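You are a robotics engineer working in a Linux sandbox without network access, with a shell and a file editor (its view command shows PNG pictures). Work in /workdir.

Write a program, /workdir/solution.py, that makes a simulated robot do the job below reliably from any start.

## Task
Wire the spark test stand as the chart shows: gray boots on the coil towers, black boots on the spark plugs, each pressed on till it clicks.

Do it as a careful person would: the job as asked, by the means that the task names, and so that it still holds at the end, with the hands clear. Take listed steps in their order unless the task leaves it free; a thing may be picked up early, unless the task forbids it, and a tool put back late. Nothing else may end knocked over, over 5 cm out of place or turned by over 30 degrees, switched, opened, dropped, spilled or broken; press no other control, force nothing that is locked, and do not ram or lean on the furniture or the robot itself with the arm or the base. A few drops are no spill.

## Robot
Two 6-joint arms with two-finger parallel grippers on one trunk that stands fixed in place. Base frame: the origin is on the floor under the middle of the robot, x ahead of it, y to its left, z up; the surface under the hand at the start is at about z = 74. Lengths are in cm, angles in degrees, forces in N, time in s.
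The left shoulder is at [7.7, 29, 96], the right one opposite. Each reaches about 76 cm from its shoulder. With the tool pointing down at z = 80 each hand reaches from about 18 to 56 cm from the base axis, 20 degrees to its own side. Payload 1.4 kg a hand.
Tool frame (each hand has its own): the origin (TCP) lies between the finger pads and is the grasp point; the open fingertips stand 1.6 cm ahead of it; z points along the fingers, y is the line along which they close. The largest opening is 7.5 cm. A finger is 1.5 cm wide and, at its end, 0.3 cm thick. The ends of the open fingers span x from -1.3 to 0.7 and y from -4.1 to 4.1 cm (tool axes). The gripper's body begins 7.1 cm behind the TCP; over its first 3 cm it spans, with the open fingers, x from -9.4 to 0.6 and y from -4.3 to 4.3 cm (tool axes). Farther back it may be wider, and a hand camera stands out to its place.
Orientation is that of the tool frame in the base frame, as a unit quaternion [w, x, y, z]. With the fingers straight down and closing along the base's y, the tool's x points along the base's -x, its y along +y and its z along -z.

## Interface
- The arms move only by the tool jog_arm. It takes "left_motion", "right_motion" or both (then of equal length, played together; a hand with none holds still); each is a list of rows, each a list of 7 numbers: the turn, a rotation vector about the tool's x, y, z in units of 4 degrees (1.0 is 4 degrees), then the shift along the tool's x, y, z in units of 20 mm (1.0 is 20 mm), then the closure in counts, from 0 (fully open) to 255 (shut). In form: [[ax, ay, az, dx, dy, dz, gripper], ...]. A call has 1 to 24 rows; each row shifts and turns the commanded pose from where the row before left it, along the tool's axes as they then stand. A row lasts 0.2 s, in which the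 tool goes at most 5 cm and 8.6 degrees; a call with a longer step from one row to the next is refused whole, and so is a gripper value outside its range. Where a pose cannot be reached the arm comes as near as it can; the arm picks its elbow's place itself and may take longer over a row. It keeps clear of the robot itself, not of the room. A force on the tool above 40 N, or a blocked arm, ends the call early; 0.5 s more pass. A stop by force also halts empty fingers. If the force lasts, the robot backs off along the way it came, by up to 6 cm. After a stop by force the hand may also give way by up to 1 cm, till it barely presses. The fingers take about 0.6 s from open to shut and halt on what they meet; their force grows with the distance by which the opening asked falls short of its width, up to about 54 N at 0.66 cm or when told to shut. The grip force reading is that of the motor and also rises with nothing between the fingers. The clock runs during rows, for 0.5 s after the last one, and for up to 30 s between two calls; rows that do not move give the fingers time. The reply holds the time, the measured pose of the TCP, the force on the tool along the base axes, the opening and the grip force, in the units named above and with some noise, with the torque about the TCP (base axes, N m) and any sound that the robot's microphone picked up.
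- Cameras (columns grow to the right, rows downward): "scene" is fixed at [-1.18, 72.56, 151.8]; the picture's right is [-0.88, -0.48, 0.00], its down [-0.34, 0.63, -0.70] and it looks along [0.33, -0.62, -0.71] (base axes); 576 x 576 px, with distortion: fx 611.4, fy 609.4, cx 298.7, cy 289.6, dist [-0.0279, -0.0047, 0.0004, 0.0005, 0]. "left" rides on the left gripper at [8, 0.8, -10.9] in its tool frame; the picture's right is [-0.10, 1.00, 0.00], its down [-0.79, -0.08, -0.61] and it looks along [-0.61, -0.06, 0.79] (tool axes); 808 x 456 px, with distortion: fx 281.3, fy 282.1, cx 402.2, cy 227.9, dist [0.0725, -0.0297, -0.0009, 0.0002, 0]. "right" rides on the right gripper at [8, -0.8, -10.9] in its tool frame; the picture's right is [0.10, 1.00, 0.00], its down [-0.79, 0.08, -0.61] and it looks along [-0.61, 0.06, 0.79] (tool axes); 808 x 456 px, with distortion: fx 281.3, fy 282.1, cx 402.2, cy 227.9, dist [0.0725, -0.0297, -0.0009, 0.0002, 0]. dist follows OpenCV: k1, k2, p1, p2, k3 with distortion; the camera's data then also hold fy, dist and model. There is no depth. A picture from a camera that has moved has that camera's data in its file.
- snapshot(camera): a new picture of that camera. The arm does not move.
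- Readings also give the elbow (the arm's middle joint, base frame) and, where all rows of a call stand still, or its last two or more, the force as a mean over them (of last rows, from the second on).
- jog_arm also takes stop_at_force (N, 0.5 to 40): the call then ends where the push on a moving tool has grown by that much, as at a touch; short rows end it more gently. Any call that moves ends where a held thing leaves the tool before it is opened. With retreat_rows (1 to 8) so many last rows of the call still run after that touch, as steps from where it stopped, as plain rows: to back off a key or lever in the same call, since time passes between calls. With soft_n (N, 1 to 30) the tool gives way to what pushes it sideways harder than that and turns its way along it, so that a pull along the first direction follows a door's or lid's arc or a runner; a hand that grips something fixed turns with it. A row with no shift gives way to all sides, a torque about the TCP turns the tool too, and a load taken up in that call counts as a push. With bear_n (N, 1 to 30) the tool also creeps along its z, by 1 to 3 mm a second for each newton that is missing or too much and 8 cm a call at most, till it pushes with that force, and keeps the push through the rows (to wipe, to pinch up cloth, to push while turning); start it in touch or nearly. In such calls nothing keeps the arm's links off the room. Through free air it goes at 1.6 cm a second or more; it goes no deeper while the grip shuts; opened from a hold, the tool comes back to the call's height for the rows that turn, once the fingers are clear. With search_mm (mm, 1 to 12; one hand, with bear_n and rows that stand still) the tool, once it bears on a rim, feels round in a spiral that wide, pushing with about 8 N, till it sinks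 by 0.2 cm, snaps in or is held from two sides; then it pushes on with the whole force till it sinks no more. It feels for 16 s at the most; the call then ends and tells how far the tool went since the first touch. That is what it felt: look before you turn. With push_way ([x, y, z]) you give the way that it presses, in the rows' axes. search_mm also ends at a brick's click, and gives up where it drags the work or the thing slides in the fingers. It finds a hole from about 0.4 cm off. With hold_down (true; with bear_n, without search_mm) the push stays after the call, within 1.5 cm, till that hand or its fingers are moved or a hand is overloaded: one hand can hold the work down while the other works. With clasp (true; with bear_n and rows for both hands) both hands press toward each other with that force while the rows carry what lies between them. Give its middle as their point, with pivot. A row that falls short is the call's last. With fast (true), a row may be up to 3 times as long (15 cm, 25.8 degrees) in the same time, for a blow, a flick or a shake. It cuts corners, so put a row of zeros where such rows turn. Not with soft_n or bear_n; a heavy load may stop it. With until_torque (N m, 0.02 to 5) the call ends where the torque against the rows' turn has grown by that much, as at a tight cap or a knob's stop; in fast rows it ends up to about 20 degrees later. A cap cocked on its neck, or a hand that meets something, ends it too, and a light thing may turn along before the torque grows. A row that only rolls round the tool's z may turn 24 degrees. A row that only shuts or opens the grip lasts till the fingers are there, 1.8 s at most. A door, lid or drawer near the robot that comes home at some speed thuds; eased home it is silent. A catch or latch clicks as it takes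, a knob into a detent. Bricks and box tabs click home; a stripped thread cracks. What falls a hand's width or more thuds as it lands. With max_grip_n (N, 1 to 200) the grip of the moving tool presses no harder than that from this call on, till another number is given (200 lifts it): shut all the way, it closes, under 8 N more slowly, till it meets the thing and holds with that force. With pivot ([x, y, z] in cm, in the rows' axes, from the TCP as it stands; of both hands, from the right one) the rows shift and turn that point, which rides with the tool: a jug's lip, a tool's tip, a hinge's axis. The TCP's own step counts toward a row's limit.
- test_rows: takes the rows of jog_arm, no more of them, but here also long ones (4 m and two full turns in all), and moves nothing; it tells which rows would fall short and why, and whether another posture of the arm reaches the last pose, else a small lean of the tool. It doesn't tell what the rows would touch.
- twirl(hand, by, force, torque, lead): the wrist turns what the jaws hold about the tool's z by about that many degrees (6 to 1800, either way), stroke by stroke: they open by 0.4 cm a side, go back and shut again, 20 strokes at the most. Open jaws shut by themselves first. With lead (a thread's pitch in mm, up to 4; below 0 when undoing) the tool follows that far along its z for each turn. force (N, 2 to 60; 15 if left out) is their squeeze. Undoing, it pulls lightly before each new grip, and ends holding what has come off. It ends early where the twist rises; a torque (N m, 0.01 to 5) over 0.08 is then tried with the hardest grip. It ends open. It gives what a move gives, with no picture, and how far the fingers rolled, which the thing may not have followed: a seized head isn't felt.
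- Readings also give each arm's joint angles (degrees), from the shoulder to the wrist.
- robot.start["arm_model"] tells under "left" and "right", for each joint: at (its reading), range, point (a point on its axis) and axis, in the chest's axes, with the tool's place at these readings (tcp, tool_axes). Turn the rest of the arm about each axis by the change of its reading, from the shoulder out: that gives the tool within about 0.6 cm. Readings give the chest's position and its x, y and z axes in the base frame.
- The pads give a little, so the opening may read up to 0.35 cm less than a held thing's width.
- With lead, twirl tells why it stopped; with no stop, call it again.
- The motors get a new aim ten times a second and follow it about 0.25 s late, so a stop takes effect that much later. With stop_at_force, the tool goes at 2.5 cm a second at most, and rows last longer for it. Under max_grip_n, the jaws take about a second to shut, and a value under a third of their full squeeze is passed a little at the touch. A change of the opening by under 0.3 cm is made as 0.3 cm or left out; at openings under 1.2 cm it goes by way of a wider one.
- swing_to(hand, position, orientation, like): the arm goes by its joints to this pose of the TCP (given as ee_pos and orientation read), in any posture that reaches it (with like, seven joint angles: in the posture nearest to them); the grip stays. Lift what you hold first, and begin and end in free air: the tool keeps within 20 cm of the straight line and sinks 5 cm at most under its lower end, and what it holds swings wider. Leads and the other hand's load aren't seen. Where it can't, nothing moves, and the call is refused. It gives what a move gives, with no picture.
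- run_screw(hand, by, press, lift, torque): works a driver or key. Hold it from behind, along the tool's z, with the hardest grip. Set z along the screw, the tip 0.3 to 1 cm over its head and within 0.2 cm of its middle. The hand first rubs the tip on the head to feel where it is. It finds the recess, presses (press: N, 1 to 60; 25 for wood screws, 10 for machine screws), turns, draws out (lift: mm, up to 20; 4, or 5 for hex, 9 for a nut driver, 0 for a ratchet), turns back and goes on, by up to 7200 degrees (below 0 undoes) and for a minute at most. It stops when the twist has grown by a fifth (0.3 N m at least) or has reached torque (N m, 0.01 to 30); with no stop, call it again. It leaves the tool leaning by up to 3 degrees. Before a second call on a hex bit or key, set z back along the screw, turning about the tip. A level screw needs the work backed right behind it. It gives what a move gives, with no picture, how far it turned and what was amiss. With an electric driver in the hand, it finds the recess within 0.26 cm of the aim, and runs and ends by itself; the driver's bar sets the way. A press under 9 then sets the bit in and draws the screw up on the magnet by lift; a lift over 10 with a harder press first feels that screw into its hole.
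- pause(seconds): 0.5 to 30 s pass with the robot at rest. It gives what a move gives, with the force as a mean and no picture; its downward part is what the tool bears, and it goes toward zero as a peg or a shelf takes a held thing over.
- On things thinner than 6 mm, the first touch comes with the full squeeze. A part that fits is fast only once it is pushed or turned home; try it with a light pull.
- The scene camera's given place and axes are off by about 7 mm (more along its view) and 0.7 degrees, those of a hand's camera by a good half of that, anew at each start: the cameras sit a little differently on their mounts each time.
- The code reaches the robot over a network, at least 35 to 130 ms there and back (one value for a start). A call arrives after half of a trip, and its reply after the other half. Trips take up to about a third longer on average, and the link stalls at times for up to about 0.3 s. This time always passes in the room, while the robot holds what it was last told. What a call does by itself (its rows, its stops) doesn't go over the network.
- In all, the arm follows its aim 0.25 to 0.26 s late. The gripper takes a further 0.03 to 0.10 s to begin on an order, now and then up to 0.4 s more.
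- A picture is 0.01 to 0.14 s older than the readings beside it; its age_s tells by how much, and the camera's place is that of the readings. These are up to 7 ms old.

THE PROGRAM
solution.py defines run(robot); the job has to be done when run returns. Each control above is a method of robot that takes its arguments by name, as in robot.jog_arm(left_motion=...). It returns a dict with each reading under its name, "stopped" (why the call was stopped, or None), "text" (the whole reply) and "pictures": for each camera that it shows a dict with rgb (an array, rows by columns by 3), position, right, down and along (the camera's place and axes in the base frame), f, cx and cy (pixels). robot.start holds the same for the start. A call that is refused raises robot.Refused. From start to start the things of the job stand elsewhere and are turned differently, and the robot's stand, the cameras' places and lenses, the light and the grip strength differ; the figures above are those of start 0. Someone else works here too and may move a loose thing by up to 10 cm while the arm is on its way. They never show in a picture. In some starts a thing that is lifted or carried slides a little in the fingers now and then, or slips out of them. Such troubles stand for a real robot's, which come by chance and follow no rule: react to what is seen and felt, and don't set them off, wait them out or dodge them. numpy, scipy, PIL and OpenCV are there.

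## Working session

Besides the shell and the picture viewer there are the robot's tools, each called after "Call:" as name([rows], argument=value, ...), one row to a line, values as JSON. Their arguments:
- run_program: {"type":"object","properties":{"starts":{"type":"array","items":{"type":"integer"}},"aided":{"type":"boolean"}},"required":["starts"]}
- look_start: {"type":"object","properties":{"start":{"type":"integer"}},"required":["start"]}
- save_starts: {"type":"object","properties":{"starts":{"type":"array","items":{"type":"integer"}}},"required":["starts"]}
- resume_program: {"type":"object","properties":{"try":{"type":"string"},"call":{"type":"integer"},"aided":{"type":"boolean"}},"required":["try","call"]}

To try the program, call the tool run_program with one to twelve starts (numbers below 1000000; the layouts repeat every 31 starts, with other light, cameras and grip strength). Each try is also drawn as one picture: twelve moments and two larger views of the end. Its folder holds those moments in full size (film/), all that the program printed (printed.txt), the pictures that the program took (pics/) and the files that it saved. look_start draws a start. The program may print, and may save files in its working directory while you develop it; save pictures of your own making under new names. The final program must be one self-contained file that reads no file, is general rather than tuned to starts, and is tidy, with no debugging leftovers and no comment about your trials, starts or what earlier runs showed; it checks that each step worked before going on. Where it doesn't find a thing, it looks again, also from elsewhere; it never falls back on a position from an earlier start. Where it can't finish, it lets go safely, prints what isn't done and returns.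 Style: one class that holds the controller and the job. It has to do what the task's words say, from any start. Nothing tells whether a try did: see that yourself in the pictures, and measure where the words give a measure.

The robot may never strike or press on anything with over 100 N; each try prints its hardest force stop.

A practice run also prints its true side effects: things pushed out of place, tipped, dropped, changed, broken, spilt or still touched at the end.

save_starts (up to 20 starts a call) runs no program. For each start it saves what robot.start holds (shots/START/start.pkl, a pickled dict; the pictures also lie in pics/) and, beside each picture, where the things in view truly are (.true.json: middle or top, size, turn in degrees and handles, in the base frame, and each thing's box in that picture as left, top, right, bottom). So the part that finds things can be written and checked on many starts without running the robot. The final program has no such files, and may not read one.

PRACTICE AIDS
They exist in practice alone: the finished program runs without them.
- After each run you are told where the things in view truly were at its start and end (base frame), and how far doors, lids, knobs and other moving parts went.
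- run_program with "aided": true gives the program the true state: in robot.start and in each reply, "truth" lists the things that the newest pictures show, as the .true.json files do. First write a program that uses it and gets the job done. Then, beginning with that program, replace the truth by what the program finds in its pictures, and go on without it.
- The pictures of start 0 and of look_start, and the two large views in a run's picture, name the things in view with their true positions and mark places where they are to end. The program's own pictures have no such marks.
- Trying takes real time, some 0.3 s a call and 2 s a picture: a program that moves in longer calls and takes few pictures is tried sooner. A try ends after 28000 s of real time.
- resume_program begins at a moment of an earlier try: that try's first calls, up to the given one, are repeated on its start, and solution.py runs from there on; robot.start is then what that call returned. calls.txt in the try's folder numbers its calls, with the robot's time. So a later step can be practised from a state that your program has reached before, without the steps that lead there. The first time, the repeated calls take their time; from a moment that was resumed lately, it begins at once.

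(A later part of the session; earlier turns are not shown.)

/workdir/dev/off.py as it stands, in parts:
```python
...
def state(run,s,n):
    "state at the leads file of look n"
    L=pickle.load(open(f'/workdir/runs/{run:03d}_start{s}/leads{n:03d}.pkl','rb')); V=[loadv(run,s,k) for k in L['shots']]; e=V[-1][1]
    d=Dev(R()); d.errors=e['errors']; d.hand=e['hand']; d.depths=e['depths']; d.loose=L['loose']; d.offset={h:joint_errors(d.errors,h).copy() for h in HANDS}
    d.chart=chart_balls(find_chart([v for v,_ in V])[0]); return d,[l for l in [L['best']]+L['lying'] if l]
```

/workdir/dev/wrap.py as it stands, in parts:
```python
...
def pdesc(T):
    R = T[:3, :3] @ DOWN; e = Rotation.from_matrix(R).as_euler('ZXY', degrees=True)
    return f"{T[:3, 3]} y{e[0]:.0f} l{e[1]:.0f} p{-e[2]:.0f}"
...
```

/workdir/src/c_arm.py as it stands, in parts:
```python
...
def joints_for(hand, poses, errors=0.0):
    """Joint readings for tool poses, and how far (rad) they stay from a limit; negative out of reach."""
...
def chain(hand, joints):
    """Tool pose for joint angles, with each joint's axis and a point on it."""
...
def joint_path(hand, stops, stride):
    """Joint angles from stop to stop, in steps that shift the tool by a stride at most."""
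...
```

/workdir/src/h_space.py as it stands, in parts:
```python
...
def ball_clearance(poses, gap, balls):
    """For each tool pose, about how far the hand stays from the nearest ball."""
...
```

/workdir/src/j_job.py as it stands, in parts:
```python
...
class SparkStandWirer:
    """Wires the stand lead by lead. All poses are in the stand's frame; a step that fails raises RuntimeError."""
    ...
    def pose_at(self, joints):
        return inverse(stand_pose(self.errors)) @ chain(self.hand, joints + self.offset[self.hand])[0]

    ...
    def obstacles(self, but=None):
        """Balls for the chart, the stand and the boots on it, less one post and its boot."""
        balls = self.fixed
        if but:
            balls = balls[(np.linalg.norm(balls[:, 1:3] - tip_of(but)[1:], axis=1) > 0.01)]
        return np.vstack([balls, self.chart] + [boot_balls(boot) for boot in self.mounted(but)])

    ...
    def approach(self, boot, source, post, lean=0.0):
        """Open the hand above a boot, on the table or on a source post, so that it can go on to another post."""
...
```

Call:
run_program(starts=[436,437,438,442,449,451,453,456,457,459,461,464])

```text
start 436: the program ran to its end; ended at 1326 s after 973 calls; force stops 0; side effects: none; picture: runs/033_start436/film.png
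truly, at the start (base frame, cm): red ignition lead middle [36.8, 38.7, 74.5]; gray boot middle [34.7, 28.8, 75.0], turned 7.0 degrees; black boot middle [39.1, 28.4, 74.9], turned 10.0 degrees; red ignition lead middle [36.6, -25.0, 74.5]; gray boot middle [32.1, -16.0, 75.0], turned 29.0 degrees; black boot middle [36.2, -14.4, 74.9], turned 51.0 degrees; red ignition lead middle [33.3, 26.5, 75.0]; gray boot middle [29.9, 16.9, 75.1], turned 149.0 degrees; black boot middle [34.3, 16.2, 74.9], turned 166.0 degrees; red ignition lead middle [48.8, -32.8, 75.1]; gray boot middle [41.8, -25.6, 75.2], turned -63.0 degrees; black boot middle [44.3, -23.3, 75.0], turned -54.0 degrees; red ignition lead middle [56.2, 39.4, 74.5]; gray boot middle [49.7, 31.6, 75.0], turned -2.0 degrees; black boot middle [53.4, 29.2, 74.9], turned 79.0 degrees; red ignition lead middle [56.2, -21.1, 74.7]
truly, at the end (base frame, cm): red ignition lead middle [34.3, 15.4, 82.0]; gray boot middle [40.8, 10.0, 77.8], turned 88.0 degrees; black boot middle [46.7, 18.0, 84.3], turned 96.0 degrees; red ignition lead middle [35.2, 2.8, 82.7]; gray boot middle [40.8, 2.0, 77.8], turned -104.0 degrees; black boot middle [46.7, 6.0, 84.4], turned 89.0 degrees; red ignition lead middle [34.8, 1.9, 82.9]; gray boot middle [40.8, 6.0, 77.8], turned -15.0 degrees; black boot middle [46.7, -1.9, 84.4], turned 91.0 degrees; red ignition lead middle [34.4, -9.5, 82.7]; gray boot middle [40.8, -6.0, 77.8], turned -93.0 degrees; black boot middle [46.7, -10.0, 84.4], turned 92.0 degrees; red ignition lead middle [34.7, 16.1, 81.8]; gray boot middle [40.8, 14.0, 77.8], turned 91.0 degrees; black boot middle [46.7, 14.0, 84.4], turned 92.0 degrees; red ignition lead middle [34.6, -4.6, 82.1]
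move F F: the fingers missed the cable
All leads are wired.
op 21 t 1325.8 real 2420 16 on

start 437: the program ran to its end; ended at 1988 s after 1303 calls; force stops 0; side effects: none; picture: runs/033_start437/film.png
truly, at the start (base frame, cm): red ignition lead middle [22.9, 21.6, 74.5]; gray boot middle [18.2, 12.7, 75.0], turned 11.0 degrees; black boot middle [22.3, 11.0, 74.9], turned 163.0 degrees; red ignition lead middle [32.1, -48.2, 74.5]; gray boot middle [24.2, -42.1, 75.0], turned 44.0 degrees; black boot middle [27.5, -38.5, 74.9], turned 55.0 degrees; red ignition lead middle [26.6, 12.2, 74.5]; gray boot middle [24.8, 2.1, 75.1], turned 51.0 degrees; black boot middle [29.3, 2.2, 74.9], turned 136.0 degrees; red ignition lead middle [41.6, -43.1, 74.9]; gray boot middle [36.2, -35.1, 75.0], turned -140.0 degrees; black boot middle [37.8, -33.6, 74.9], turned -144.0 degrees; red ignition lead middle [54.5, 17.3, 74.5]; gray boot middle [49.7, 8.4, 75.0], turned 46.0 degrees; black boot middle [53.9, 6.7, 74.9], turned -10.0 degrees; red ignition lead middle [51.3, -39.2, 74.5]
truly, at the end (base frame, cm): red ignition lead middle [24.6, -1.7, 81.9]; gray boot middle [30.8, 3.0, 77.8], turned 87.0 degrees; black boot middle [36.7, -5.0, 84.4], turned 93.0 degrees; red ignition lead middle [24.3, -18.4, 82.4]; gray boot middle [30.8, -17.0, 77.8], turned -118.0 degrees; black boot middle [36.7, -21.0, 84.3], turned -88.0 degrees; red ignition lead middle [24.9, -13.2, 82.6]; gray boot middle [30.8, -9.0, 77.8], turned -74.0 degrees; black boot middle [36.7, -17.0, 84.4], turned 96.0 degrees; red ignition lead middle [24.9, -19.2, 82.9]; gray boot middle [30.8, -25.0, 77.8], turned 92.0 degrees; black boot middle [36.7, -13.1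, 84.4], turned 93.0 degrees; red ignition lead middle [24.7, 1.1, 81.9]; gray boot middle [30.8, -1.0, 77.8], turned 94.0 degrees; black boot middle [36.7, -1.0, 84.4], turned 93.0 degrees; red ignition lead middle [24.6, -10.7, 83.0]
move F 5: the boot has come off 5
move F 5: the black boot wasn't found
move F F: the boot has turned in the fingers
move H H: the boot isn't where it was seen
All leads are wired.
op 25 t 1988.0 real 3631 16 on

start 438: the program ran to its end; ended at 1625 s after 1089 calls; force stops 0; side effects: none; picture: runs/033_start438/film.png
truly, at the start (base frame, cm): red ignition lead middle [28.5, 28.6, 74.5]; gray boot middle [24.4, 19.3, 75.0], turned 14.0 degrees; black boot middle [28.6, 18.0, 74.9], turned 95.0 degrees; red ignition lead middle [28.5, -44.6, 74.5]; gray boot middle [21.8, -37.0, 75.0], turned 45.0 degrees; black boot middle [25.5, -34.4, 74.9], turned -151.0 degrees; red ignition lead middle [36.3, 25.9, 74.5]; gray boot middle [33.3, 16.2, 75.0], turned 21.0 degrees; black boot middle [37.6, 15.4, 74.9], turned 101.0 degrees; red ignition lead middle [22.7, -34.1, 75.3]; gray boot middle [21.7, -24.0, 75.1], turned 13.0 degrees; black boot middle [26.3, -24.4, 74.9], turned -5.0 degrees; red ignition lead middle [44.3, 23.0, 74.5]; gray boot middle [42.3, 13.1, 75.0], turned 27.0 degrees; black boot middle [46.7, 12.7, 74.9], turned 107.0 degrees; red ignition lead middle [50.0, -35.7, 74.5]
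truly, at the end (base frame, cm): red ignition lead middle [24.3, 0.3, 82.2]; gray boot middle [30.8, -5.0, 77.8], turned 90.0 degrees; black boot middle [36.7, 3.0, 84.4], turned 92.0 degrees; red ignition lead middle [24.4, -20.9, 82.1]; gray boot middle [30.8, -17.0, 77.8], turned -49.0 degrees; black boot middle [36.7, -21.0, 84.4], turned 84.0 degrees; red ignition lead middle [24.6, -13.8, 82.2]; gray boot middle [30.8, -9.0, 77.8], turned 61.0 degrees; black boot middle [36.7, -17.0, 84.4], turned 91.0 degrees; red ignition lead middle [25.3, -13.4, 82.4]; gray boot middle [30.8, -13.0, 77.8], turned -91.0 degrees; black boot middle [36.7, -9.0, 84.4], turned -84.0 degrees; red ignition lead middle [24.7, -1.8, 81.8]; gray boot middle [30.8, 3.0, 77.8], turned 89.0 degrees; black boot middle [36.7, -5.0, 84.4], turned 92.0 degrees; red ignition lead middle [24.7, -18.5, 82.2]
move F 5: the arm was stopped on its way
move C C: the boot has turned in the fingers
move B B: the boot has slipped
All leads are wired.
op 23 t 1624.8 real 2805 16 on

start 442: the program ran to its end; ended at 554 s after 362 calls; force stops 1, the hardest at 56 N; side effects: none; picture: runs/033_start442/film.png
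truly, at the start (base frame, cm): red ignition lead middle [25.9, 23.5, 74.5]; gray boot middle [24.8, 13.5, 75.0], turned 32.0 degrees; black boot middle [29.2, 13.4, 74.9], turned 112.0 degrees; red ignition lead middle [34.5, -33.3, 74.5]; gray boot middle [27.8, -25.5, 75.0], turned 94.0 degrees; black boot middle [31.4, -23.3, 74.9], turned -151.0 degrees; red ignition lead middle [40.5, 31.5, 74.5]; gray boot middle [37.5, 21.9, 75.0], turned 21.0 degrees; black boot middle [41.8, 21.0, 74.9], turned 101.0 degrees; red ignition lead middle [40.8, -40.9, 74.8]; gray boot middle [39.3, -31.2, 75.2], turned -156.0 degrees; black boot middle [42.0, -30.5, 74.9], turned -175.0 degrees; red ignition lead middle [54.8, 19.7, 74.5]; gray boot middle [54.2, 9.6, 75.0], turned 35.0 degrees; black boot middle [58.6, 9.8, 74.9], turned 116.0 degrees; red ignition lead middle [55.6, -29.9, 74.5]
truly, at the end (base frame, cm): red ignition lead middle [28.9, 0.0, 81.2]; gray boot middle [35.8, -4.0, 77.8], turned -78.0 degrees; black boot middle [41.0, 0.0, 84.4], turned 94.0 degrees; red ignition lead middle [29.1, -10.0, 82.6]; gray boot middle [35.8, -12.0, 77.8], turned 88.0 degrees; black boot middle [41.0, -8.1, 84.4], turned 91.0 degrees; red ignition lead middle [40.5, 31.5, 74.5]; gray boot middle [37.5, 21.9, 75.0], turned 21.0 degrees; black boot middle [41.8, 21.0, 74.9], turned 101.0 degrees; red ignition lead middle [29.6, -5.7, 82.8]; gray boot middle [35.8, -8.0, 77.8], turned 90.0 degrees; black boot middle [41.7, -4.0, 84.4], turned 88.0 degrees; red ignition lead middle [54.8, 19.7, 74.5]; red ignition lead middle [55.6, -29.9, 74.5]; gray boot middle [52.8, -20.2, 75.0], turned 19.0 degrees; black boot middle [57.2, -19.5, 74.9], turned 36.0 degrees
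move H H: the arm was stopped on its way
Refused: row 1 steps farther than a row can; nothing moved
op 8 t 553.5 real 1101 8 on

start 449: the program ran to its end; ended at 1477 s after 1018 calls; force stops 0; side effects: none; picture: runs/033_start449/film.png
truly, at the start (base frame, cm): red ignition lead middle [22.9, 22.2, 74.5]; gray boot middle [25.1, 12.4, 75.0], turned 51.0 degrees; black boot middle [29.3, 13.8, 74.9], turned 132.0 degrees; red ignition lead middle [29.8, -28.3, 74.5]; gray boot middle [28.2, -18.4, 75.0], turned 16.0 degrees; black boot middle [32.7, -18.1, 74.9], turned 143.0 degrees; red ignition lead middle [36.9, 29.0, 74.5]; gray boot middle [37.2, 18.9, 75.0], turned 40.0 degrees; black boot middle [41.6, 19.4, 74.9], turned 120.0 degrees; red ignition lead middle [35.9, -37.8, 74.6]; gray boot middle [29.1, -29.8, 75.4], turned 166.0 degrees; black boot middle [35.4, -27.0, 74.9], turned 17.0 degrees; red ignition lead middle [57.4, 20.7, 74.5]; gray boot middle [52.4, 11.9, 75.0], turned 9.0 degrees; black boot middle [56.5, 10.2, 74.9], turned 89.0 degrees; red ignition lead middle [63.2, -30.8, 74.5]
truly, at the end (base frame, cm): red ignition lead middle [29.7, -8.5, 82.6]; gray boot middle [35.8, -4.0, 77.8], turned -30.0 degrees; black boot middle [41.7, -11.9, 84.4], turned 92.0 degrees; red ignition lead middle [30.3, -8.0, 82.8]; gray boot middle [35.8, -8.0, 77.8], turned -105.0 degrees; black boot middle [41.7, -4.1, 84.4], turned 91.0 degrees; red ignition lead middle [29.3, 5.3, 82.1]; gray boot middle [35.8, 0.0, 77.8], turned 88.0 degrees; black boot middle [41.7, 8.0, 84.4], turned 94.0 degrees; red ignition lead middle [29.4, -15.9, 82.2]; gray boot middle [35.8, -12.0, 77.8], turned -141.0 degrees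; black boot middle [41.7, -16.0, 84.4], turned 86.0 degrees; red ignition lead middle [29.7, 6.0, 81.8]; gray boot middle [35.8, 4.0, 77.8], turned 92.0 degrees; black boot middle [41.7, 4.0, 84.4], turned 92.0 degrees; red ignition lead middle [29.8, -13.7, 82.3]
move B 2: the arm was stopped on its way
All leads are wired.
op 21 t 1476.7 real 2527 16 on

start 451: the program ran to its end; ended at 1221 s after 910 calls; force stops 0; side effects: none; picture: runs/033_start451/film.png
truly, at the start (base frame, cm): red ignition lead middle [33.9, 48.6, 74.5]; gray boot middle [33.9, 38.5, 75.0], turned 38.0 degrees; black boot middle [38.3, 39.0, 74.9], turned 158.0 degrees; red ignition lead middle [30.2, -14.4, 74.5]; gray boot middle [28.5, -4.3, 75.0], turned 81.0 degrees; black boot middle [32.9, -4.3, 74.9], turned 173.0 degrees; red ignition lead middle [37.8, 32.2, 74.6]; gray boot middle [33.0, 23.6, 75.0], turned 18.0 degrees; black boot middle [37.4, 24.1, 74.9], turned 21.0 degrees; red ignition lead middle [32.6, -22.7, 74.8]; gray boot middle [30.7, -12.5, 75.2], turned -163.0 degrees; black boot middle [37.7, -13.0, 74.9], turned 165.0 degrees; red ignition lead middle [51.9, 45.6, 74.5]; gray boot middle [48.8, 36.0, 75.0], turned 20.0 degrees; black boot middle [53.1, 35.0, 74.9], turned 101.0 degrees; red ignition lead middle [59.8, -20.9, 74.5]
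truly, at the end (base frame, cm): red ignition lead middle [34.3, 20.5, 82.2]; gray boot middle [40.7, 15.0, 77.8], turned 85.0 degrees; black boot middle [46.7, 23.0, 84.4], turned 93.0 degrees; red ignition lead middle [34.4, -0.9, 82.1]; gray boot middle [40.8, 3.0, 77.8], turned -134.0 degrees; black boot middle [46.7, -1.0, 84.4], turned 88.0 degrees; red ignition lead middle [40.2, 10.6, 81.8]; gray boot middle [40.8, 10.9, 77.8], turned 164.0 degrees; black boot middle [46.7, 3.0, 84.4], turned 93.0 degrees; red ignition lead middle [34.7, 9.2, 82.7]; gray boot middle [40.8, 7.0, 77.8], turned -152.0 degrees; black boot middle [46.7, 11.0, 84.4], turned 89.0 degrees; red ignition lead middle [34.7, 21.1, 81.9]; gray boot middle [40.8, 19.0, 77.8], turned 89.0 degrees; black boot middle [46.7, 19.0, 84.4], turned 92.0 degrees; red ignition lead middle [35.0, 1.9, 81.4]
All leads are wired.
op 20 t 1221.2 real 2344 16 on

start 453: the program ran to its end; ended at 1511 s after 1045 calls; force stops 1, the hardest at 40 N; side effects: none; picture: runs/033_start453/film.png
truly, at the start (base frame, cm): red ignition lead middle [25.8, 24.1, 74.5]; gray boot middle [22.8, 14.5, 75.0], turned 21.0 degrees; black boot middle [27.1, 13.6, 74.9], turned 101.0 degrees; red ignition lead middle [23.8, -34.4, 74.5]; gray boot middle [24.2, -24.3, 75.0], turned 2.0 degrees; black boot middle [28.6, -25.0, 74.9], turned 10.0 degrees; red ignition lead middle [38.9, 22.2, 74.5]; gray boot middle [37.2, 12.3, 75.0], turned 29.0 degrees; black boot middle [41.7, 12.0, 74.9], turned 109.0 degrees; red ignition lead middle [32.9, -46.4, 74.5]; gray boot middle [36.5, -37.0, 75.0], turned -16.0 degrees; black boot middle [40.5, -39.0, 74.9], turned -8.0 degrees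; red ignition lead middle [56.4, 11.8, 74.5]; gray boot middle [52.6, 3.9, 75.0], turned -26.0 degrees; black boot middle [55.9, 1.0, 74.9], turned 119.0 degrees; red ignition lead middle [58.6, -36.3, 74.5]
truly, at the end (base frame, cm): red ignition lead middle [32.0, -3.4, 81.8]; gray boot middle [35.8, -5.0, 77.8], turned 100.0 degrees; black boot middle [41.7, 3.0, 84.4], turned 94.0 degrees; red ignition lead middle [30.4, -12.9, 82.8]; gray boot middle [35.8, -13.0, 77.8], turned 128.0 degrees; black boot middle [41.7, -9.0, 84.4], turned 87.0 degrees; red ignition lead middle [29.8, -13.5, 82.6]; gray boot middle [35.8, -9.0, 77.8], turned -35.0 degrees; black boot middle [41.7, -17.0, 84.4], turned 91.0 degrees; red ignition lead middle [29.4, -20.8, 82.2]; gray boot middle [35.8, -17.0, 77.8], turned -124.0 degrees; black boot middle [41.7, -21.0, 84.4], turned 87.0 degrees; red ignition lead middle [30.1, -3.2, 80.9]; gray boot middle [35.7, 3.0, 77.8], turned -101.0 degrees; black boot middle [41.7, -5.0, 84.4], turned 87.0 degrees; red ignition lead middle [29.8, -18.6, 82.2]
move B B: the boot has slipped
All leads are wired.
op 21 t 1510.7 real 2675 16 on

start 456: the program ran to its end; ended at 1776 s after 1094 calls; force stops 1, the hardest at 40 N; side effects: ht lead is still touched; picture: runs/033_start456/film.png
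truly, at the start (base frame, cm): red ignition lead middle [27.7, 16.6, 75.1]; gray boot middle [23.1, 7.7, 75.0], turned 147.0 degrees; black boot middle [27.4, 6.1, 74.8], turned 162.0 degrees; red ignition lead middle [29.7, -30.5, 74.5]; gray boot middle [22.6, -23.3, 75.0], turned 48.0 degrees; black boot middle [26.0, -20.5, 74.9], turned 129.0 degrees; red ignition lead middle [30.7, 30.8, 74.5]; gray boot middle [31.5, 20.8, 75.0], turned -164.0 degrees; black boot middle [35.8, 21.6, 74.9], turned 53.0 degrees; red ignition lead middle [37.7, -41.4, 74.5]; gray boot middle [32.2, -32.9, 75.1], turned -106.0 degrees; black boot middle [35.0, -31.3, 74.9], turned -157.0 degrees; red ignition lead middle [46.8, 23.1, 74.5]; gray boot middle [45.7, 13.0, 75.0], turned 32.0 degrees; black boot middle [49.9, 13.1, 74.9], turned 8.0 degrees; red ignition lead middle [50.1, -45.1, 74.9]
truly, at the end (base frame, cm): red ignition lead middle [24.5, -8.7, 82.8]; gray boot middle [30.8, -4.0, 77.8], turned -89.0 degrees; black boot middle [36.7, -12.0, 84.4], turned -105.0 degrees; red ignition lead middle [24.8, -14.3, 82.7]; gray boot middle [30.8, -12.0, 77.8], turned 116.0 degrees; black boot middle [36.7, -16.0, 84.4], turned 89.0 degrees; red ignition lead middle [24.9, -14.0, 83.5]; gray boot middle [30.8, -20.0, 77.8], turned -140.0 degrees; black boot middle [36.7, -8.1, 84.4], turned 93.0 degrees; red ignition lead middle [16.6, -11.3, 85.6]; gray boot middle [19.6, -10.3, 76.3], turned 176.0 degrees; black boot middle [21.7, -11.3, 76.7], turned 174.0 degrees; red ignition lead middle [24.0, 1.5, 82.0]; gray boot middle [30.8, 0.0, 77.8], turned 96.0 degrees; black boot middle [36.0, 0.0, 84.4], turned 92.0 degrees; red ignition lead middle [24.5, -18.5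, 83.2]
move F F: the fingers missed the boot
move F F: the boot has turned in the fingers
move H H: the arm was stopped on its way
move H H: the arm was stopped on its way
move A A: no loose lead was found
move A A: no loose lead was found
move A A: no loose lead was found
op 23 t 1775.7 real 3932 14 on

start 457: the program ran to its end; ended at 1360 s after 995 calls; force stops 0; side effects: none; picture: runs/033_start457/film.png
truly, at the start (base frame, cm): red ignition lead middle [33.9, 39.2, 74.6]; gray boot middle [33.4, 29.2, 75.0], turned 34.0 degrees; black boot middle [38.6, 29.6, 74.9], turned -45.0 degrees; red ignition lead middle [36.8, -29.0, 74.5]; gray boot middle [30.0, -21.6, 75.0], turned 39.0 degrees; black boot middle [33.7, -18.9, 74.9], turned 88.0 degrees; red ignition lead middle [38.8, 28.1, 74.5]; gray boot middle [34.4, 19.0, 75.0], turned 32.0 degrees; black boot middle [38.6, 17.5, 74.9], turned -6.0 degrees; red ignition lead middle [38.8, -34.7, 74.8]; gray boot middle [44.5, -26.6, 75.1], turned 149.0 degrees; black boot middle [47.2, -28.4, 74.9], turned 139.0 degrees; red ignition lead middle [57.6, 37.5, 74.7]; gray boot middle [51.3, 29.6, 75.0], turned 154.0 degrees; black boot middle [54.5, 27.5, 75.0], turned -176.0 degrees; red ignition lead middle [52.7, -34.9, 74.5]
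truly, at the end (base frame, cm): red ignition lead middle [34.7, -3.4, 82.6]; gray boot middle [40.8, 1.0, 77.8], turned -79.0 degrees; black boot middle [46.7, -6.9, 84.4], turned 90.0 degrees; red ignition lead middle [34.4, -10.9, 82.1]; gray boot middle [40.8, -7.0, 77.8], turned -161.0 degrees; black boot middle [46.7, -11.0, 84.4], turned 87.0 degrees; red ignition lead middle [34.3, 10.3, 82.1]; gray boot middle [40.8, 5.0, 77.8], turned 87.0 degrees; black boot middle [46.7, 13.0, 84.4], turned 93.0 degrees; red ignition lead middle [35.4, -2.8, 82.8]; gray boot middle [40.8, -3.0, 77.8], turned 89.0 degrees; black boot middle [46.7, 1.0, 84.4], turned 90.0 degrees; red ignition lead middle [34.7, 11.1, 81.8]; gray boot middle [40.8, 9.0, 77.8], turned 87.0 degrees; black boot middle [46.7, 9.0, 84.4], turned 93.0 degrees; red ignition lead middle [34.3, -14.6, 82.3]
move C 3: the arm was stopped on its way
move B B: the boot has slipped
All leads are wired.
op 22 t 1359.7 real 2422 16 on

start 459: the program ran to its end; ended at 1546 s after 1069 calls; force stops 2, the hardest at 40 N; side effects: none; picture: runs/033_start459/film.png
truly, at the start (base frame, cm): red ignition lead middle [27.2, 39.2, 74.6]; gray boot middle [24.1, 28.7, 75.0], turned 178.0 degrees; black boot middle [33.7, 30.0, 75.0], turned -76.0 degrees; red ignition lead middle [22.2, -30.1, 74.5]; gray boot middle [21.2, -20.0, 75.0], turned 10.0 degrees; black boot middle [25.6, -20.1, 74.9], turned 18.0 degrees; red ignition lead middle [48.8, 20.7, 74.8]; gray boot middle [45.3, 11.9, 75.1], turned 155.0 degrees; black boot middle [49.7, 10.9, 74.9], turned 172.0 degrees; red ignition lead middle [30.5, -36.2, 74.5]; gray boot middle [32.5, -26.2, 75.0], turned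 -6.0 degrees; black boot middle [36.7, -27.5, 74.9], turned 1.0 degrees; red ignition lead middle [30.6, 32.7, 74.5]; gray boot middle [35.2, 22.9, 75.0], turned 47.0 degrees; black boot middle [41.9, 30.8, 74.9], turned -118.0 degrees; red ignition lead middle [46.3, -27.6, 74.5]
truly, at the end (base frame, cm): red ignition lead middle [24.7, -3.5, 82.6]; gray boot middle [30.8, 1.0, 77.8], turned -39.0 degrees; black boot middle [36.7, -6.9, 84.4], turned 90.0 degrees; red ignition lead middle [25.4, -2.8, 82.8]; gray boot middle [30.8, -3.0, 77.8], turned -93.0 degrees; black boot middle [36.7, 1.0, 84.4], turned -78.0 degrees; red ignition lead middle [25.4, 11.0, 81.6]; gray boot middle [30.8, 13.0, 77.8], turned 92.0 degrees; black boot middle [36.7, 5.0, 84.4], turned 94.0 degrees; red ignition lead middle [24.4, -10.8, 82.2]; gray boot middle [30.8, -7.0, 77.8], turned -50.0 degrees; black boot middle [36.7, -11.0, 84.4], turned 78.0 degrees; red ignition lead middle [24.1, 10.0, 81.7]; gray boot middle [30.7, 5.0, 77.8], turned 95.0 degrees; black boot middle [36.7, 13.0, 84.3], turned 96.0 degrees; red ignition lead middle [24.3, -14.5, 82.4]
move C 3: the arm was stopped on its way
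All leads are wired.
op 21 t 1546.1 real 2679 16 on

start 461: the program ran to its end; ended at 1557 s after 1072 calls; force stops 0; side effects: none; picture: runs/033_start461/film.png
truly, at the start (base frame, cm): red ignition lead middle [21.8, 24.8, 74.5]; gray boot middle [23.7, 14.9, 75.0], turned -168.0 degrees; black boot middle [28.0, 16.2, 74.9], turned -158.0 degrees; red ignition lead middle [26.8, -38.6, 74.5]; gray boot middle [25.4, -28.6, 75.0], turned 13.0 degrees; black boot middle [29.9, -28.5, 74.9], turned 20.0 degrees; red ignition lead middle [35.8, 30.9, 74.5]; gray boot middle [36.2, 20.8, 75.0], turned 40.0 degrees; black boot middle [40.5, 21.5, 74.9], turned 121.0 degrees; red ignition lead middle [41.5, -39.3, 74.9]; gray boot middle [35.4, -32.2, 75.1], turned 17.0 degrees; black boot middle [36.6, -30.2, 74.9], turned 25.0 degrees; red ignition lead middle [57.5, 25.4, 74.5]; gray boot middle [59.4, 17.3, 75.0], turned 4.0 degrees; black boot middle [63.8, 16.7, 74.9], turned 172.0 degrees; red ignition lead middle [43.9, -39.4, 75.4]
truly, at the end (base frame, cm): red ignition lead middle [29.6, -3.7, 82.5]; gray boot middle [35.8, 1.0, 77.8], turned -59.0 degrees; black boot middle [41.7, -7.0, 84.4], turned 94.0 degrees; red ignition lead middle [30.3, -2.9, 82.7]; gray boot middle [35.8, -3.0, 77.8], turned 107.0 degrees; black boot middle [41.7, 1.0, 84.4], turned 88.0 degrees; red ignition lead middle [29.4, 9.8, 82.5]; gray boot middle [35.8, 5.0, 77.8], turned 81.0 degrees; black boot middle [41.7, 13.0, 84.4], turned 95.0 degrees; red ignition lead middle [29.3, -14.8, 82.2]; gray boot middle [35.8, -11.0, 77.8], turned -126.0 degrees; black boot middle [41.6, -15.1, 84.3], turned 12.0 degrees; red ignition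 lead middle [29.9, 6.5, 80.9]; gray boot middle [35.7, 9.0, 77.8], turned 97.0 degrees; black boot middle [41.6, 9.0, 84.3], turned 95.0 degrees; red ignition lead middle [29.7, -8.6, 82.2]
move H H: the fingers missed the cable
All leads are wired.
op 21 t 1557.4 real 2746 16 on

start 464: the program ran to its end; ended at 1306 s after 939 calls; force stops 0; side effects: none; picture: runs/033_start464/film.png
truly, at the start (base frame, cm): red ignition lead middle [24.6, 30.6, 74.5]; gray boot middle [25.8, 20.6, 75.0], turned 45.0 degrees; black boot middle [30.2, 21.6, 74.9], turned -170.0 degrees; red ignition lead middle [33.2, -40.0, 74.5]; gray boot middle [27.3, -31.8, 75.0], turned 42.0 degrees; black boot middle [31.2, -29.6, 74.9], turned 35.0 degrees; red ignition lead middle [34.6, 19.6, 74.5]; gray boot middle [28.7, 11.2, 75.0], turned -2.0 degrees; black boot middle [32.7, 9.4, 74.9], turned 76.0 degrees; red ignition lead middle [30.7, -31.1, 74.7]; gray boot middle [25.2, -22.2, 75.1], turned 40.0 degrees; black boot middle [29.6, -21.3, 74.9], turned 21.0 degrees; red ignition lead middle [53.6, 30.7, 74.7]; gray boot middle [44.4, 26.1, 75.2], turned -119.0 degrees; black boot middle [48.7, 20.9, 74.9], turned -11.0 degrees; red ignition lead middle [57.3, -31.4, 75.8]
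truly, at the end (base frame, cm): red ignition lead middle [29.3, 5.5, 82.0]; gray boot middle [35.8, 0.0, 77.8], turned 82.0 degrees; black boot middle [41.7, 8.0, 84.4], turned 93.0 degrees; red ignition lead middle [29.3, -19.6, 82.5]; gray boot middle [35.8, -16.0, 77.8], turned -97.0 degrees; black boot middle [41.7, -20.0, 84.4], turned 82.0 degrees; red ignition lead middle [30.2, -7.8, 83.3]; gray boot middle [35.8, -4.0, 77.8], turned -47.0 degrees; black boot middle [41.7, -11.9, 84.4], turned 91.0 degrees; red ignition lead middle [30.3, -8.4, 83.1]; gray boot middle [35.8, -8.0, 77.8], turned -103.0 degrees; black boot middle [41.7, -4.0, 84.4], turned 88.0 degrees; red ignition lead middle [29.6, 6.1, 81.7]; gray boot middle [35.7, 4.0, 77.8], turned 90.0 degrees; black boot middle [41.7, 4.0, 84.4], turned 94.0 degrees; red ignition lead middle [29.4, -15.5, 82.4]
All leads are wired.
op 20 t 1306.2 real 2311 16 on
```

```bash
cd /workdir; cp -r src old/src_v33; for s in 436 437 438 442 449 453 456 457 459 461; do echo "=========== $s"; grep -n "NOTE\|!! call" runs/033_start$s/log.txt | grep -v "snap\|as much as was asked" | cut -c1-300; done
```

```text
=========== 436
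282:    # NOTE c226 look 53 the fingers missed the cable
=========== 437
472:    # NOTE c361 look 80 the boot has come off 5
491:    # NOTE c376 look 86 the black boot wasn't found
513:      !! call 395 None ['heard: pop']
555:    # NOTE c427 look 96 the boot has turned in the fingers
866:    # NOTE c670 look 151 the boot isn't where it was seen
=========== 438
378:      !! call 292 stopped in row 3 (right hand): the held thing left the tool; the commanded pose is now the measured one ['stopped in row 3 (right hand): the held thing left the tool; the commanded pose is now the measured one']
380:    # NOTE c292 look 68 the arm was stopped on its way
841:    # NOTE c681 look 140 the boot has turned in the fingers
1005:    # NOTE c821 look 170 the boot has slipped
=========== 442
446:      !! call 361 stopped in row 16 (right hand): the force on the tool passed its limit at 56 N (the readings are from after the stop); the commanded pose is now the measured one ['stopped in row 16 (right hand): the force on the tool passed its limit at 56 N (the readings are from after the st
447:    # NOTE c361 look 82 the arm was stopped on its way
=========== 449
922:      !! call 782 stopped in row 5 (left hand): the held thing left the tool; the commanded pose is now the measured one ['stopped in row 5 (left hand): the held thing left the tool; the commanded pose is now the measured one']
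924:    # NOTE c782 look 157 the arm was stopped on its way
=========== 453
891:      !! call 738 stopped in row 3 (left hand): the force on the tool passed its limit at 40 N (the readings are from after the stop); the commanded pose is now the measured one ['stopped in row 3 (left hand): the force on the tool passed its limit at 40 N (the readings are from after the stop);
906:    # NOTE c754 look 151 the boot has slipped
=========== 456
253:    # NOTE c203 look 48 the fingers missed the boot
287:    # NOTE c228 look 56 the boot has turned in the fingers
484:      !! call 400 stopped in row 3 (right hand): the force on the tool passed its limit at 40 N (the readings are from after the stop); the commanded pose is now the measured one ['stopped in row 3 (right hand): the force on the tool passed its limit at 40 N (the readings are from after the stop
618:      !! call 517 None ["left hand out of reach, approached as far as the arm can: row 9 (row 9: the arm would meet the robot's body; short by 3.2 cm and 0.0 degrees)"]
620:    # NOTE c517 look 121 the arm was stopped on its way
621:      !! call 518 None ["left hand out of reach, approached as far as the arm can: row 1 (row 1: the arm would meet the robot's body; short by 2.1 cm and 0.0 degrees)"]
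622:      !! call 520 None ["left hand out of reach, approached as far as the arm can: row 2 (row 2: the arm would meet the robot's body; short by 0.5 cm and 0.0 degrees)"]
624:      !! call 521 None ["left hand out of reach, approached as far as the arm can: row 1 (row 1: the arm would meet the robot's body; short by 1.1 cm and 0.0 degrees)"]
627:      !! call 522 None ['left hand out of reach, approached as far as the arm can: row 6 (row 6: the arm would meet the other arm; short by 0.5 cm and 0.0 degrees)']
628:    # NOTE c522 look 121 the arm was stopped on its way
629:      !! call 523 None ['left hand out of reach, approached as far as the arm can: row 1 (row 1: the arm would meet the other arm; short by 1.2 cm and 0.0 degrees)']
1232:    # NOTE c1027 look 226 no loose lead was found
1267:    # NOTE c1061 look 239 no loose lead was found
1302:    # NOTE c1094 look 252 no loose lead was found
=========== 457
785:      !! call 653 stopped in row 3 (left hand): the held thing left the tool; the commanded pose is now the measured one ['stopped in row 3 (left hand): the held thing left the tool; the commanded pose is now the measured one']
787:    # NOTE c653 look 133 the arm was stopped on its way
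906:    # NOTE c751 look 158 the boot has slipped
=========== 459
791:      !! call 634 stopped in row 2 (left hand): the force on the tool passed its limit at 40 N (the readings are from after the stop); the commanded pose is now the measured one ['stopped in row 2 (left hand): the force on the tool passed its limit at 40 N (the readings are from after the stop);
823:      !! call 665 stopped in row 3 (left hand): the force on the tool passed its limit at 40 N (the readings are from after the stop); the commanded pose is now the measured one ['stopped in row 3 (left hand): the force on the tool passed its limit at 40 N (the readings are from after the stop);
904:      !! call 730 stopped in row 6 (left hand): the held thing left the tool; the commanded pose is now the measured one ['heard: thud', 'stopped in row 6 (left hand): the held thing left the tool; the commanded pose is now the measured one']
906:    # NOTE c730 look 138 the arm was stopped on its way
=========== 461
502:    # NOTE c414 look 93 the fingers missed the cable
```

```bash
cd /workdir && tail -45 runs/033_start442/log.txt | cut -c1-420
```

```text
    self.wire(lead, posts)
    ~~~~~~~~~^^^^^^^^^^^^^
  File "solution.py", line 2091, in wire
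    super().wire(lead, posts)
    ~~~~~~~~~~~~^^^^^^^^^^^^^
  File "solution.py", line 1930, in wire
    while done < len(posts) and self.attempt(2, self.move, lead, posts[done]):
                                ~~~~~~~~~~~~^^^^^^^^^^^^^^^^^^^^^^^^^^^^^^^^^
  File "solution.py", line 1923, in attempt
    self.let_go()
    ~~~~~~~~~~~^^
  File "solution.py", line 2073, in let_go
    super().let_go()
    ~~~~~~~~~~~~~~^^
  File "solution.py", line 1913, in let_go
    self.release()
    ~~~~~~~~~~~~^^
  File "solution.py", line 1792, in release
    self.reach(self.tool() @ frame(origin=-2.5 * Z), 1)
    ~~~~~~~~~~^^^^^^^^^^^^^^^^^^^^^^^^^^^^^^^^^^^^^^^^^
  File "solution.py", line 2028, in reach
    s.goal, s.tr = goal, []; r = super().reach(goal, *a, **k); s.goal = None
                                 ~~~~~~~~~~~~~^^^^^^^^^^^^^^^
  File "solution.py", line 1286, in reach
    if not self.drive([target + trim[self.hand]], **options):
           ~~~~~~~~~~^^^^^^^^^^^^^^^^^^^^^^^^^^^^^^^^^^^^^^^
  File "solution.py", line 2021, in drive
    ok = super().drive(stops, *a, **k); s.drives = getattr(s, 'drives', 0) + 1
  File "solution.py", line 1280, in drive
    return self.jog(rows + [np.zeros(6)], **options)
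           ~~~~~~~~^^^^^^^^^^^^^^^^^^^^^^^^^^^^^^^^^
  File "solution.py", line 1256, in jog
    self.reply = self.robot.jog_arm(**{hand + "_motion": motion}, **options)
                 ~~~~~~~~~~~~~~~~~~^^^^^^^^^^^^^^^^^^^^^^^^^^^^^^^^^^^^^^^^^
  File "solution.py", line 1988, in jog_arm
    s.n += 1; r = s.r.jog_arm(**k)
                  ~~~~~~~~~~~^^^^^
           ~~~~~~~~~~~~^^
Refused: row 1 steps farther than a row can; nothing moved

== end 553.5 1100.958416223526
```

```bash
cd /workdir && sed -n 410,449p runs/033_start442/log.txt | cut -c1-520; tail -5 runs/033_start442/calls.txt | cut -c1-300
```

```text
    reach c330 [ 2.37 -6.03 11.16] y0 l-0 p19 [-0.25 -0.18  0.18] [-0.04 -0.1  -0.07] F [0.1, 0.0, -1.5]
    reach c333 [ 3.07 -6.03 11.16] y0 l-0 p19 [-0.26 -0.05 -0.1 ] [ 0.11 -0.   -0.03] [ 0.   -0.02 -0.03] F [-1.1, -0.2, -0.8]
    look 77 c334 r share 0.74 at [ 2.98 -5.97 11.06] y1 l-0 p19 corr [-0.1   0.08 -0.07] [0.03 0.01 0.15] gap 1.63 cpu 1.6
    held moved 0.01 grip [ 2.94 -0.04  0.81] y1 l-0 p19 mouth [ 5.2  -5.93 10.23] 
    slide 6 1.9
      c335 mouth [-0.14 -0.01  0.09] ax [-0.05  0.31] F [1.5, 0.7, -0.4] lag [ 0.38  0.23 -0.09] gap 1.63
      c336 mouth [ 0.21  0.05 -0.01] ax [ 0.14 -0.02] F [1.7, 2.2, -0.7] lag [ 0.42  0.16 -0.08] gap 1.63
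      c337 mouth [ 0.5   0.01 -0.09] ax [ 0.12 -0.13] F [-4.1, -1.3, 0.0] lag [0.52 0.18 0.01] gap 1.63
      c338 mouth [ 0.57 -0.05 -0.08] ax [ 0.14 -0.61] F [0.1, 2.1, 1.2] lag [0.86 0.24 0.03] gap 1.63
      c339 mouth [ 0.7  -0.04 -0.03] ax [ 0.12 -0.38] F [-7.2, -3.7, -1.0] lag [1.21 0.29 0.1 ] gap 1.63
      c340 mouth [ 0.83 -0.04 -0.02] ax [-0.09 -0.38] F [-7.6, -1.9, 0.8] lag [1.64 0.33 0.2 ] gap 1.63
      c341 mouth [ 0.91 -0.04 -0.01] ax [-0.2  -0.27] F [-8.4, -1.4, -0.1] lag [2.12 0.38 0.31] gap 1.63
      c342 mouth [ 0.97 -0.03  0.  ] ax [-0.11 -0.13] F [-9.7, -1.9, -0.3] lag [2.56 0.41 0.42] gap 1.63
      c343 mouth [ 1.42 -0.03  0.05] ax [-0.41  0.65] F [-1.0, 2.7, 0.5] lag [2.6  0.45 0.53] gap 1.63
      c344 mouth [ 1.58 -0.07  0.03] ax [-0.3   0.31] F [-10.7, -1.4, -0.4] lag [2.83 0.48 0.51] gap 1.63
      c345 mouth [ 1.71 -0.07  0.03] ax [-0.2  -0.27] F [-5.2, 3.7, 4.6] lag [3.33 0.54 0.61] gap 1.63
      c346 mouth [ 1.75 -0.06  0.02] ax [-0.2  -0.61] F [-13.3, -1.2, 2.0] lag [3.95 0.58 0.77] gap 1.63
      c347 mouth [ 1.86 -0.07  0.04] ax [-0.33 -0.02] F [-7.4, 3.2, 4.5] lag [4.54 0.65 1.01] gap 1.63
      c348 mouth [ 1.5   0.05 -0.01] ax [ 0.2 -0.4] F [3.1, 1.5, -1.1] lag [ 0.35 -0.1   0.03] gap 1.63
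    reach c350 [ 5.26 -6.12 16.21] y0 l-0 p19 [ 0.31  0.33 -0.2 ] F [0.4, -0.3, -1.3]
    look 78 c351 r share 0.80 at [ 5.76 -6.   15.99] y1 l1 p20 corr [ 0.19 -0.21 -0.01] [0.12 0.32 0.08] gap 2.93 cpu 1.9
    seen 6 b[ 5.01 -6.11 10.36] yaw2 up-1 m1.04 mouth [ 1.69 -0.03 -0.03]
== op 8 H->H c351 t531 real 1072
    travel c352 t536 r [ -4.51 -25.71  15.7 ] y90 l0 p-0 err [ 0.21  0.04 -0.  ] q [  6.   1. 122.  57.  89. -87.]
    look 79 c353 r share 0.69 at [ -4.27 -25.57  15.71] y90 l-0 p0 corr [0.04 0.1  0.02] [0.14 0.15 0.05] gap 2.93 cpu 1.8
    travel c354 t540 r [ 15.49 -25.71  15.7 ] y90 l0 p-0 err [ 0.   -0.08 -0.04] q [  3.  45.  61.  75.  89. -90.]
    look 80 c355 r share 0.95 at [ 15.38 -25.59  15.54] y91 l-0 p0 corr [-0.11  0.2  -0.12] [0.13 0.   0.35] gap 2.93 cpu 1.5
    travel c356 t543 r [ 13.49 -39.71  15.7 ] y90 l0 p-0 err [-0.17 -0.07  0.06] q [ -15.   43.   64.   74.   89. -108.]
    look 81 c357 r share -1.00 at [ 13.31 -39.78  15.76] y90 l-0 p-0 corr [0. 0. 0.] [0. 0. 0.] gap 2.93 cpu 1.6
    travel c358 t546 r [ -4.68 -39.55  15.7 ] y75 l0 p-0 err [-0.   -0.01 -0.05] q [ -23.    8.  116.   58.   89. -101.]
    look 82 c359 r share -1.00 at [ -4.68 -39.56  15.64] y75 l0 p-0 corr [0. 0. 0.] [0. 0. 0.] gap 2.93 cpu 1.7
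    loose g[ 16.52 -14.24   0.97] yaw95 up-1 m1.04; b[ 21.01 -13.4    0.63] yaw93 up-2 m1.02
    plan g[ 16.52 -14.24   0.97] yaw95 up-1 m1.04 -> right cost 0.44 grip [ 1.92 -0.11  0.89] y-0 l7 p17 cpu 0.1
    # LEAD look 82 g[ 16.52 -14.24   0.97] yaw95 up-1 m1.04 wing -1 ends 2 others 0
    plan g[ 16.52 -14.24   0.97] yaw95 up-1 m1.04 -> right cost 0.44 grip [ 1.92 -0.11  0.89] y-0 l7 p17 cpu 0.1
    plan g[ 16.52 -14.24   0.97] yaw95 up-1 m1.04 -> right cost 0.44 grip [ 1.92 -0.11  0.89] y-0 l7 p17 cpu 0.1
      !! call 361 stopped in row 16 (right hand): the force on the tool passed its limit at 56 N (the readings are from after the stop); the commanded pose is now the measured one ['stopped in row 16 (right hand): the force on the tool passed its limit at 56 N (the readings are from after the stop); the commanded pose is now the measured one']
    # NOTE c361 look 82 the arm was stopped on its way
Traceback (most recent call last):
  File "solution.py", line 1919, in attempt
357 543.0 s snapshot
358 546.4 s jog_arm
359 546.4 s snapshot
360 549.8 s jog_arm
361 553.5 s jog_arm
```

View /workdir/runs/033_start442/film.png

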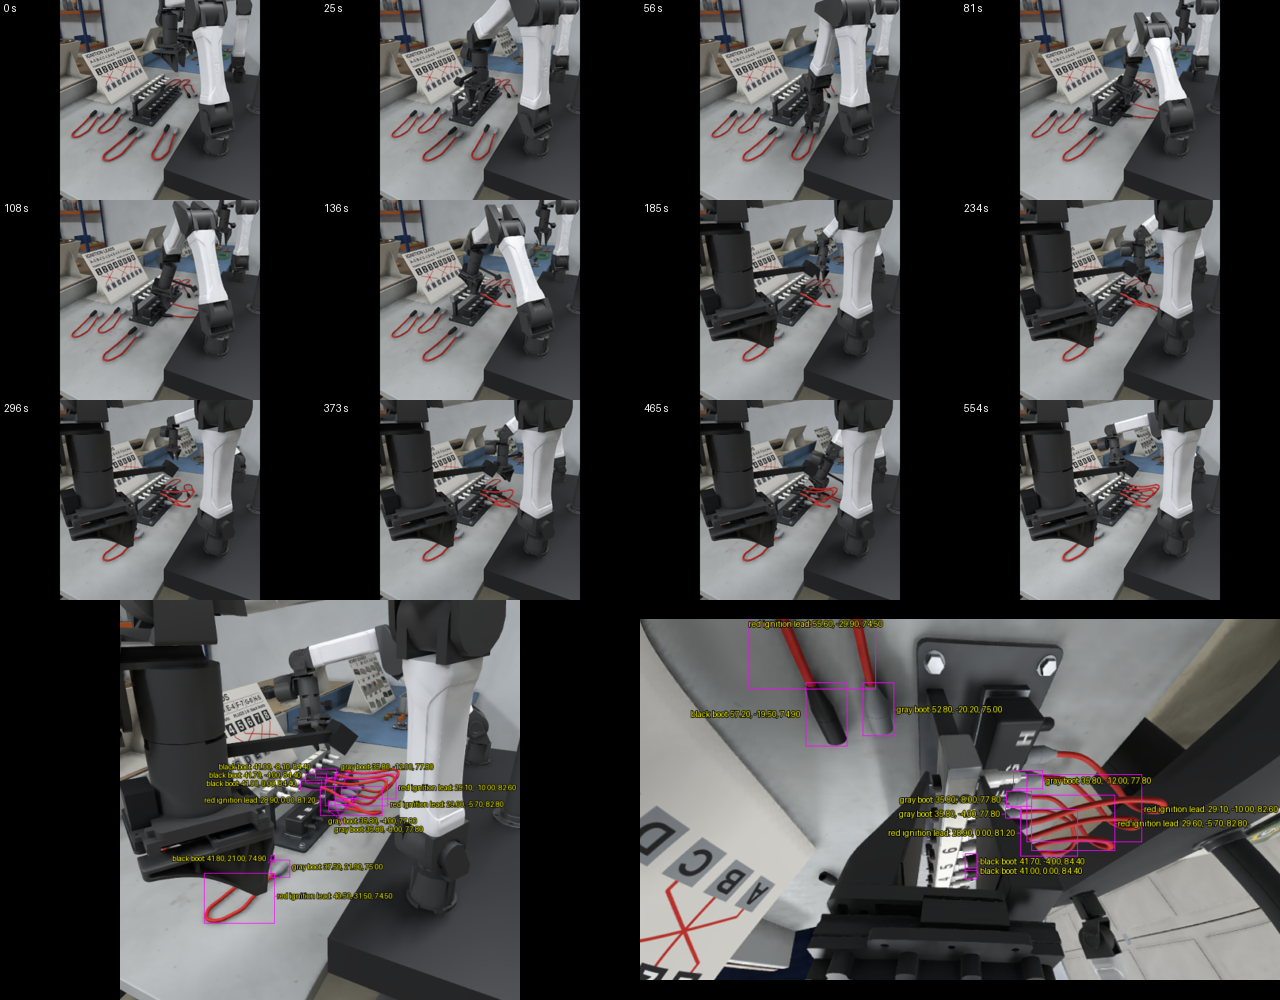

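```bash
cd /workdir && ls runs/033_start442/ | grep -v "^v" | head -30; cat > dev/t56.py <<'E'
exec(open('/workdir/dev/off.py').read())
d,L=state(33,442,82)
r=d.robot
q=np.radians([ -23,8,116,58,89,-101.]); T=chain('right',q)[0]
r.r['right_orientation']=np.roll(Rotation.from_matrix(T[:3,:3]).as_quat(),1); r.r['right_ee_pos']=T[:3,3]; r.r['right_finger_gap']=3.2; d.reply=r.r; d.aim['right']=T; d.counts['right']=146
_d=SparkStandWirer.drive
def drive(s,stops,*a,**k):
    P=joint_path(s.hand,[joints_for(s.hand,s.aim[s.hand])[0],*stops],*a)
    for i,q in enumerate(P):
        T=s.pose_at(q); print(i+1,np.degrees(q).round(),pdesc(T),'room',joints_for(s.hand,chain(s.hand,q)[0])[1].round(2),'clr',ball_clearance(T[None],3.2,s.obstacles()).round(1))
    return _d(s,stops,*a,**k)
SparkStandWirer.drive=drive
d.reply['t']=0
d.approach(L[0].boots['gray'],None,'H')
E
python dev/t56.py
```

```text
calls.txt
ck00.pkl
ck02.pkl
ck04.pkl
ck06.pkl
ck08.pkl
film
film.png
leads008.pkl
leads026.pkl
leads044.pkl
leads064.pkl
leads082.pkl
log.txt
pics
printed.txt
solution.py
    plan g[ 16.52 -14.24   0.97] yaw95 up-1 m1.04 -> right cost 0.44 grip [ 1.92 -0.11  0.89] y-0 l7 p17 cpu 0.1
1 [ -23.    7.  114.   61.   89. -101.] [ -4.84 -39.52  16.85] y75 l1 p0 room 0.3 clr [9.]
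2 [ -23.    6.  111.   65.   89. -101.] [ -4.88 -39.5   18.36] y75 l1 p0 room 0.3 clr [9.]
3 [-18.  10. 106.  67.  87. -99.] [ -2.1  -37.12  18.47] y78 l1 p3 room 0.32 clr [9.]
4 [-13.  14. 101.  69.  84. -97.] [  0.41 -34.36  18.49] y81 l2 p5 room 0.29 clr [9.]
5 [ -9.  18.  96.  70.  82. -95.] [  2.61 -31.26  18.44] y83 l2 p7 room 0.25 clr [9.5]
6 [ -4.  21.  91.  72.  80. -93.] [  4.46 -27.86  18.31] y86 l3 p10 room 0.22 clr [6.6]
7 [  1.  25.  86.  74.  77. -91.] [  5.9  -24.19  18.11] y89 l4 p12 room 0.19 clr [5.9]
8 [  6.  29.  81.  76.  75. -89.] [  6.91 -20.32  17.84] y92 l6 p14 room 0.16 clr [4.8]
9 [ 10.  33.  76.  78.  73. -87.] [  7.45 -16.29  17.5 ] y95 l7 p16 room 0.13 clr [3.3]
10 [ 10.  39.  70.  78.  73. -87.] [  9.54 -15.87  16.16] y95 l7 p16 room 0.12 clr [2.2]
11 [ 11.  44.  64.  79.  73. -87.] [ 11.47 -15.48  14.63] y95 l7 p16 room 0.11 clr [0.9]
12 [ 11.  50.  57.  79.  73. -87.] [ 13.22 -15.12  12.9 ] y95 l7 p16 room 0.1 clr [-0.2]
13 [ 11.  56.  51.  79.  73. -87.] [ 14.77 -14.79  11.02] y95 l7 p16 room 0.1 clr [0.]
14 [ 11.  61.  45.  80.  73. -87.] [ 16.12 -14.51   8.99] y95 l7 p16 room 0.09 clr [1.3]
15 [ 11.  67.  39.  80.  73. -87.] [ 17.24 -14.27   6.83] y95 l7 p16 room 0.08 clr [1.9]
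    travel c0 t0 r [ 17.24 -14.27   6.83] y95 l7 p16 err [ 0.  0. -0.] q [ 11.  67.  39.  80.  73. -87.]
```

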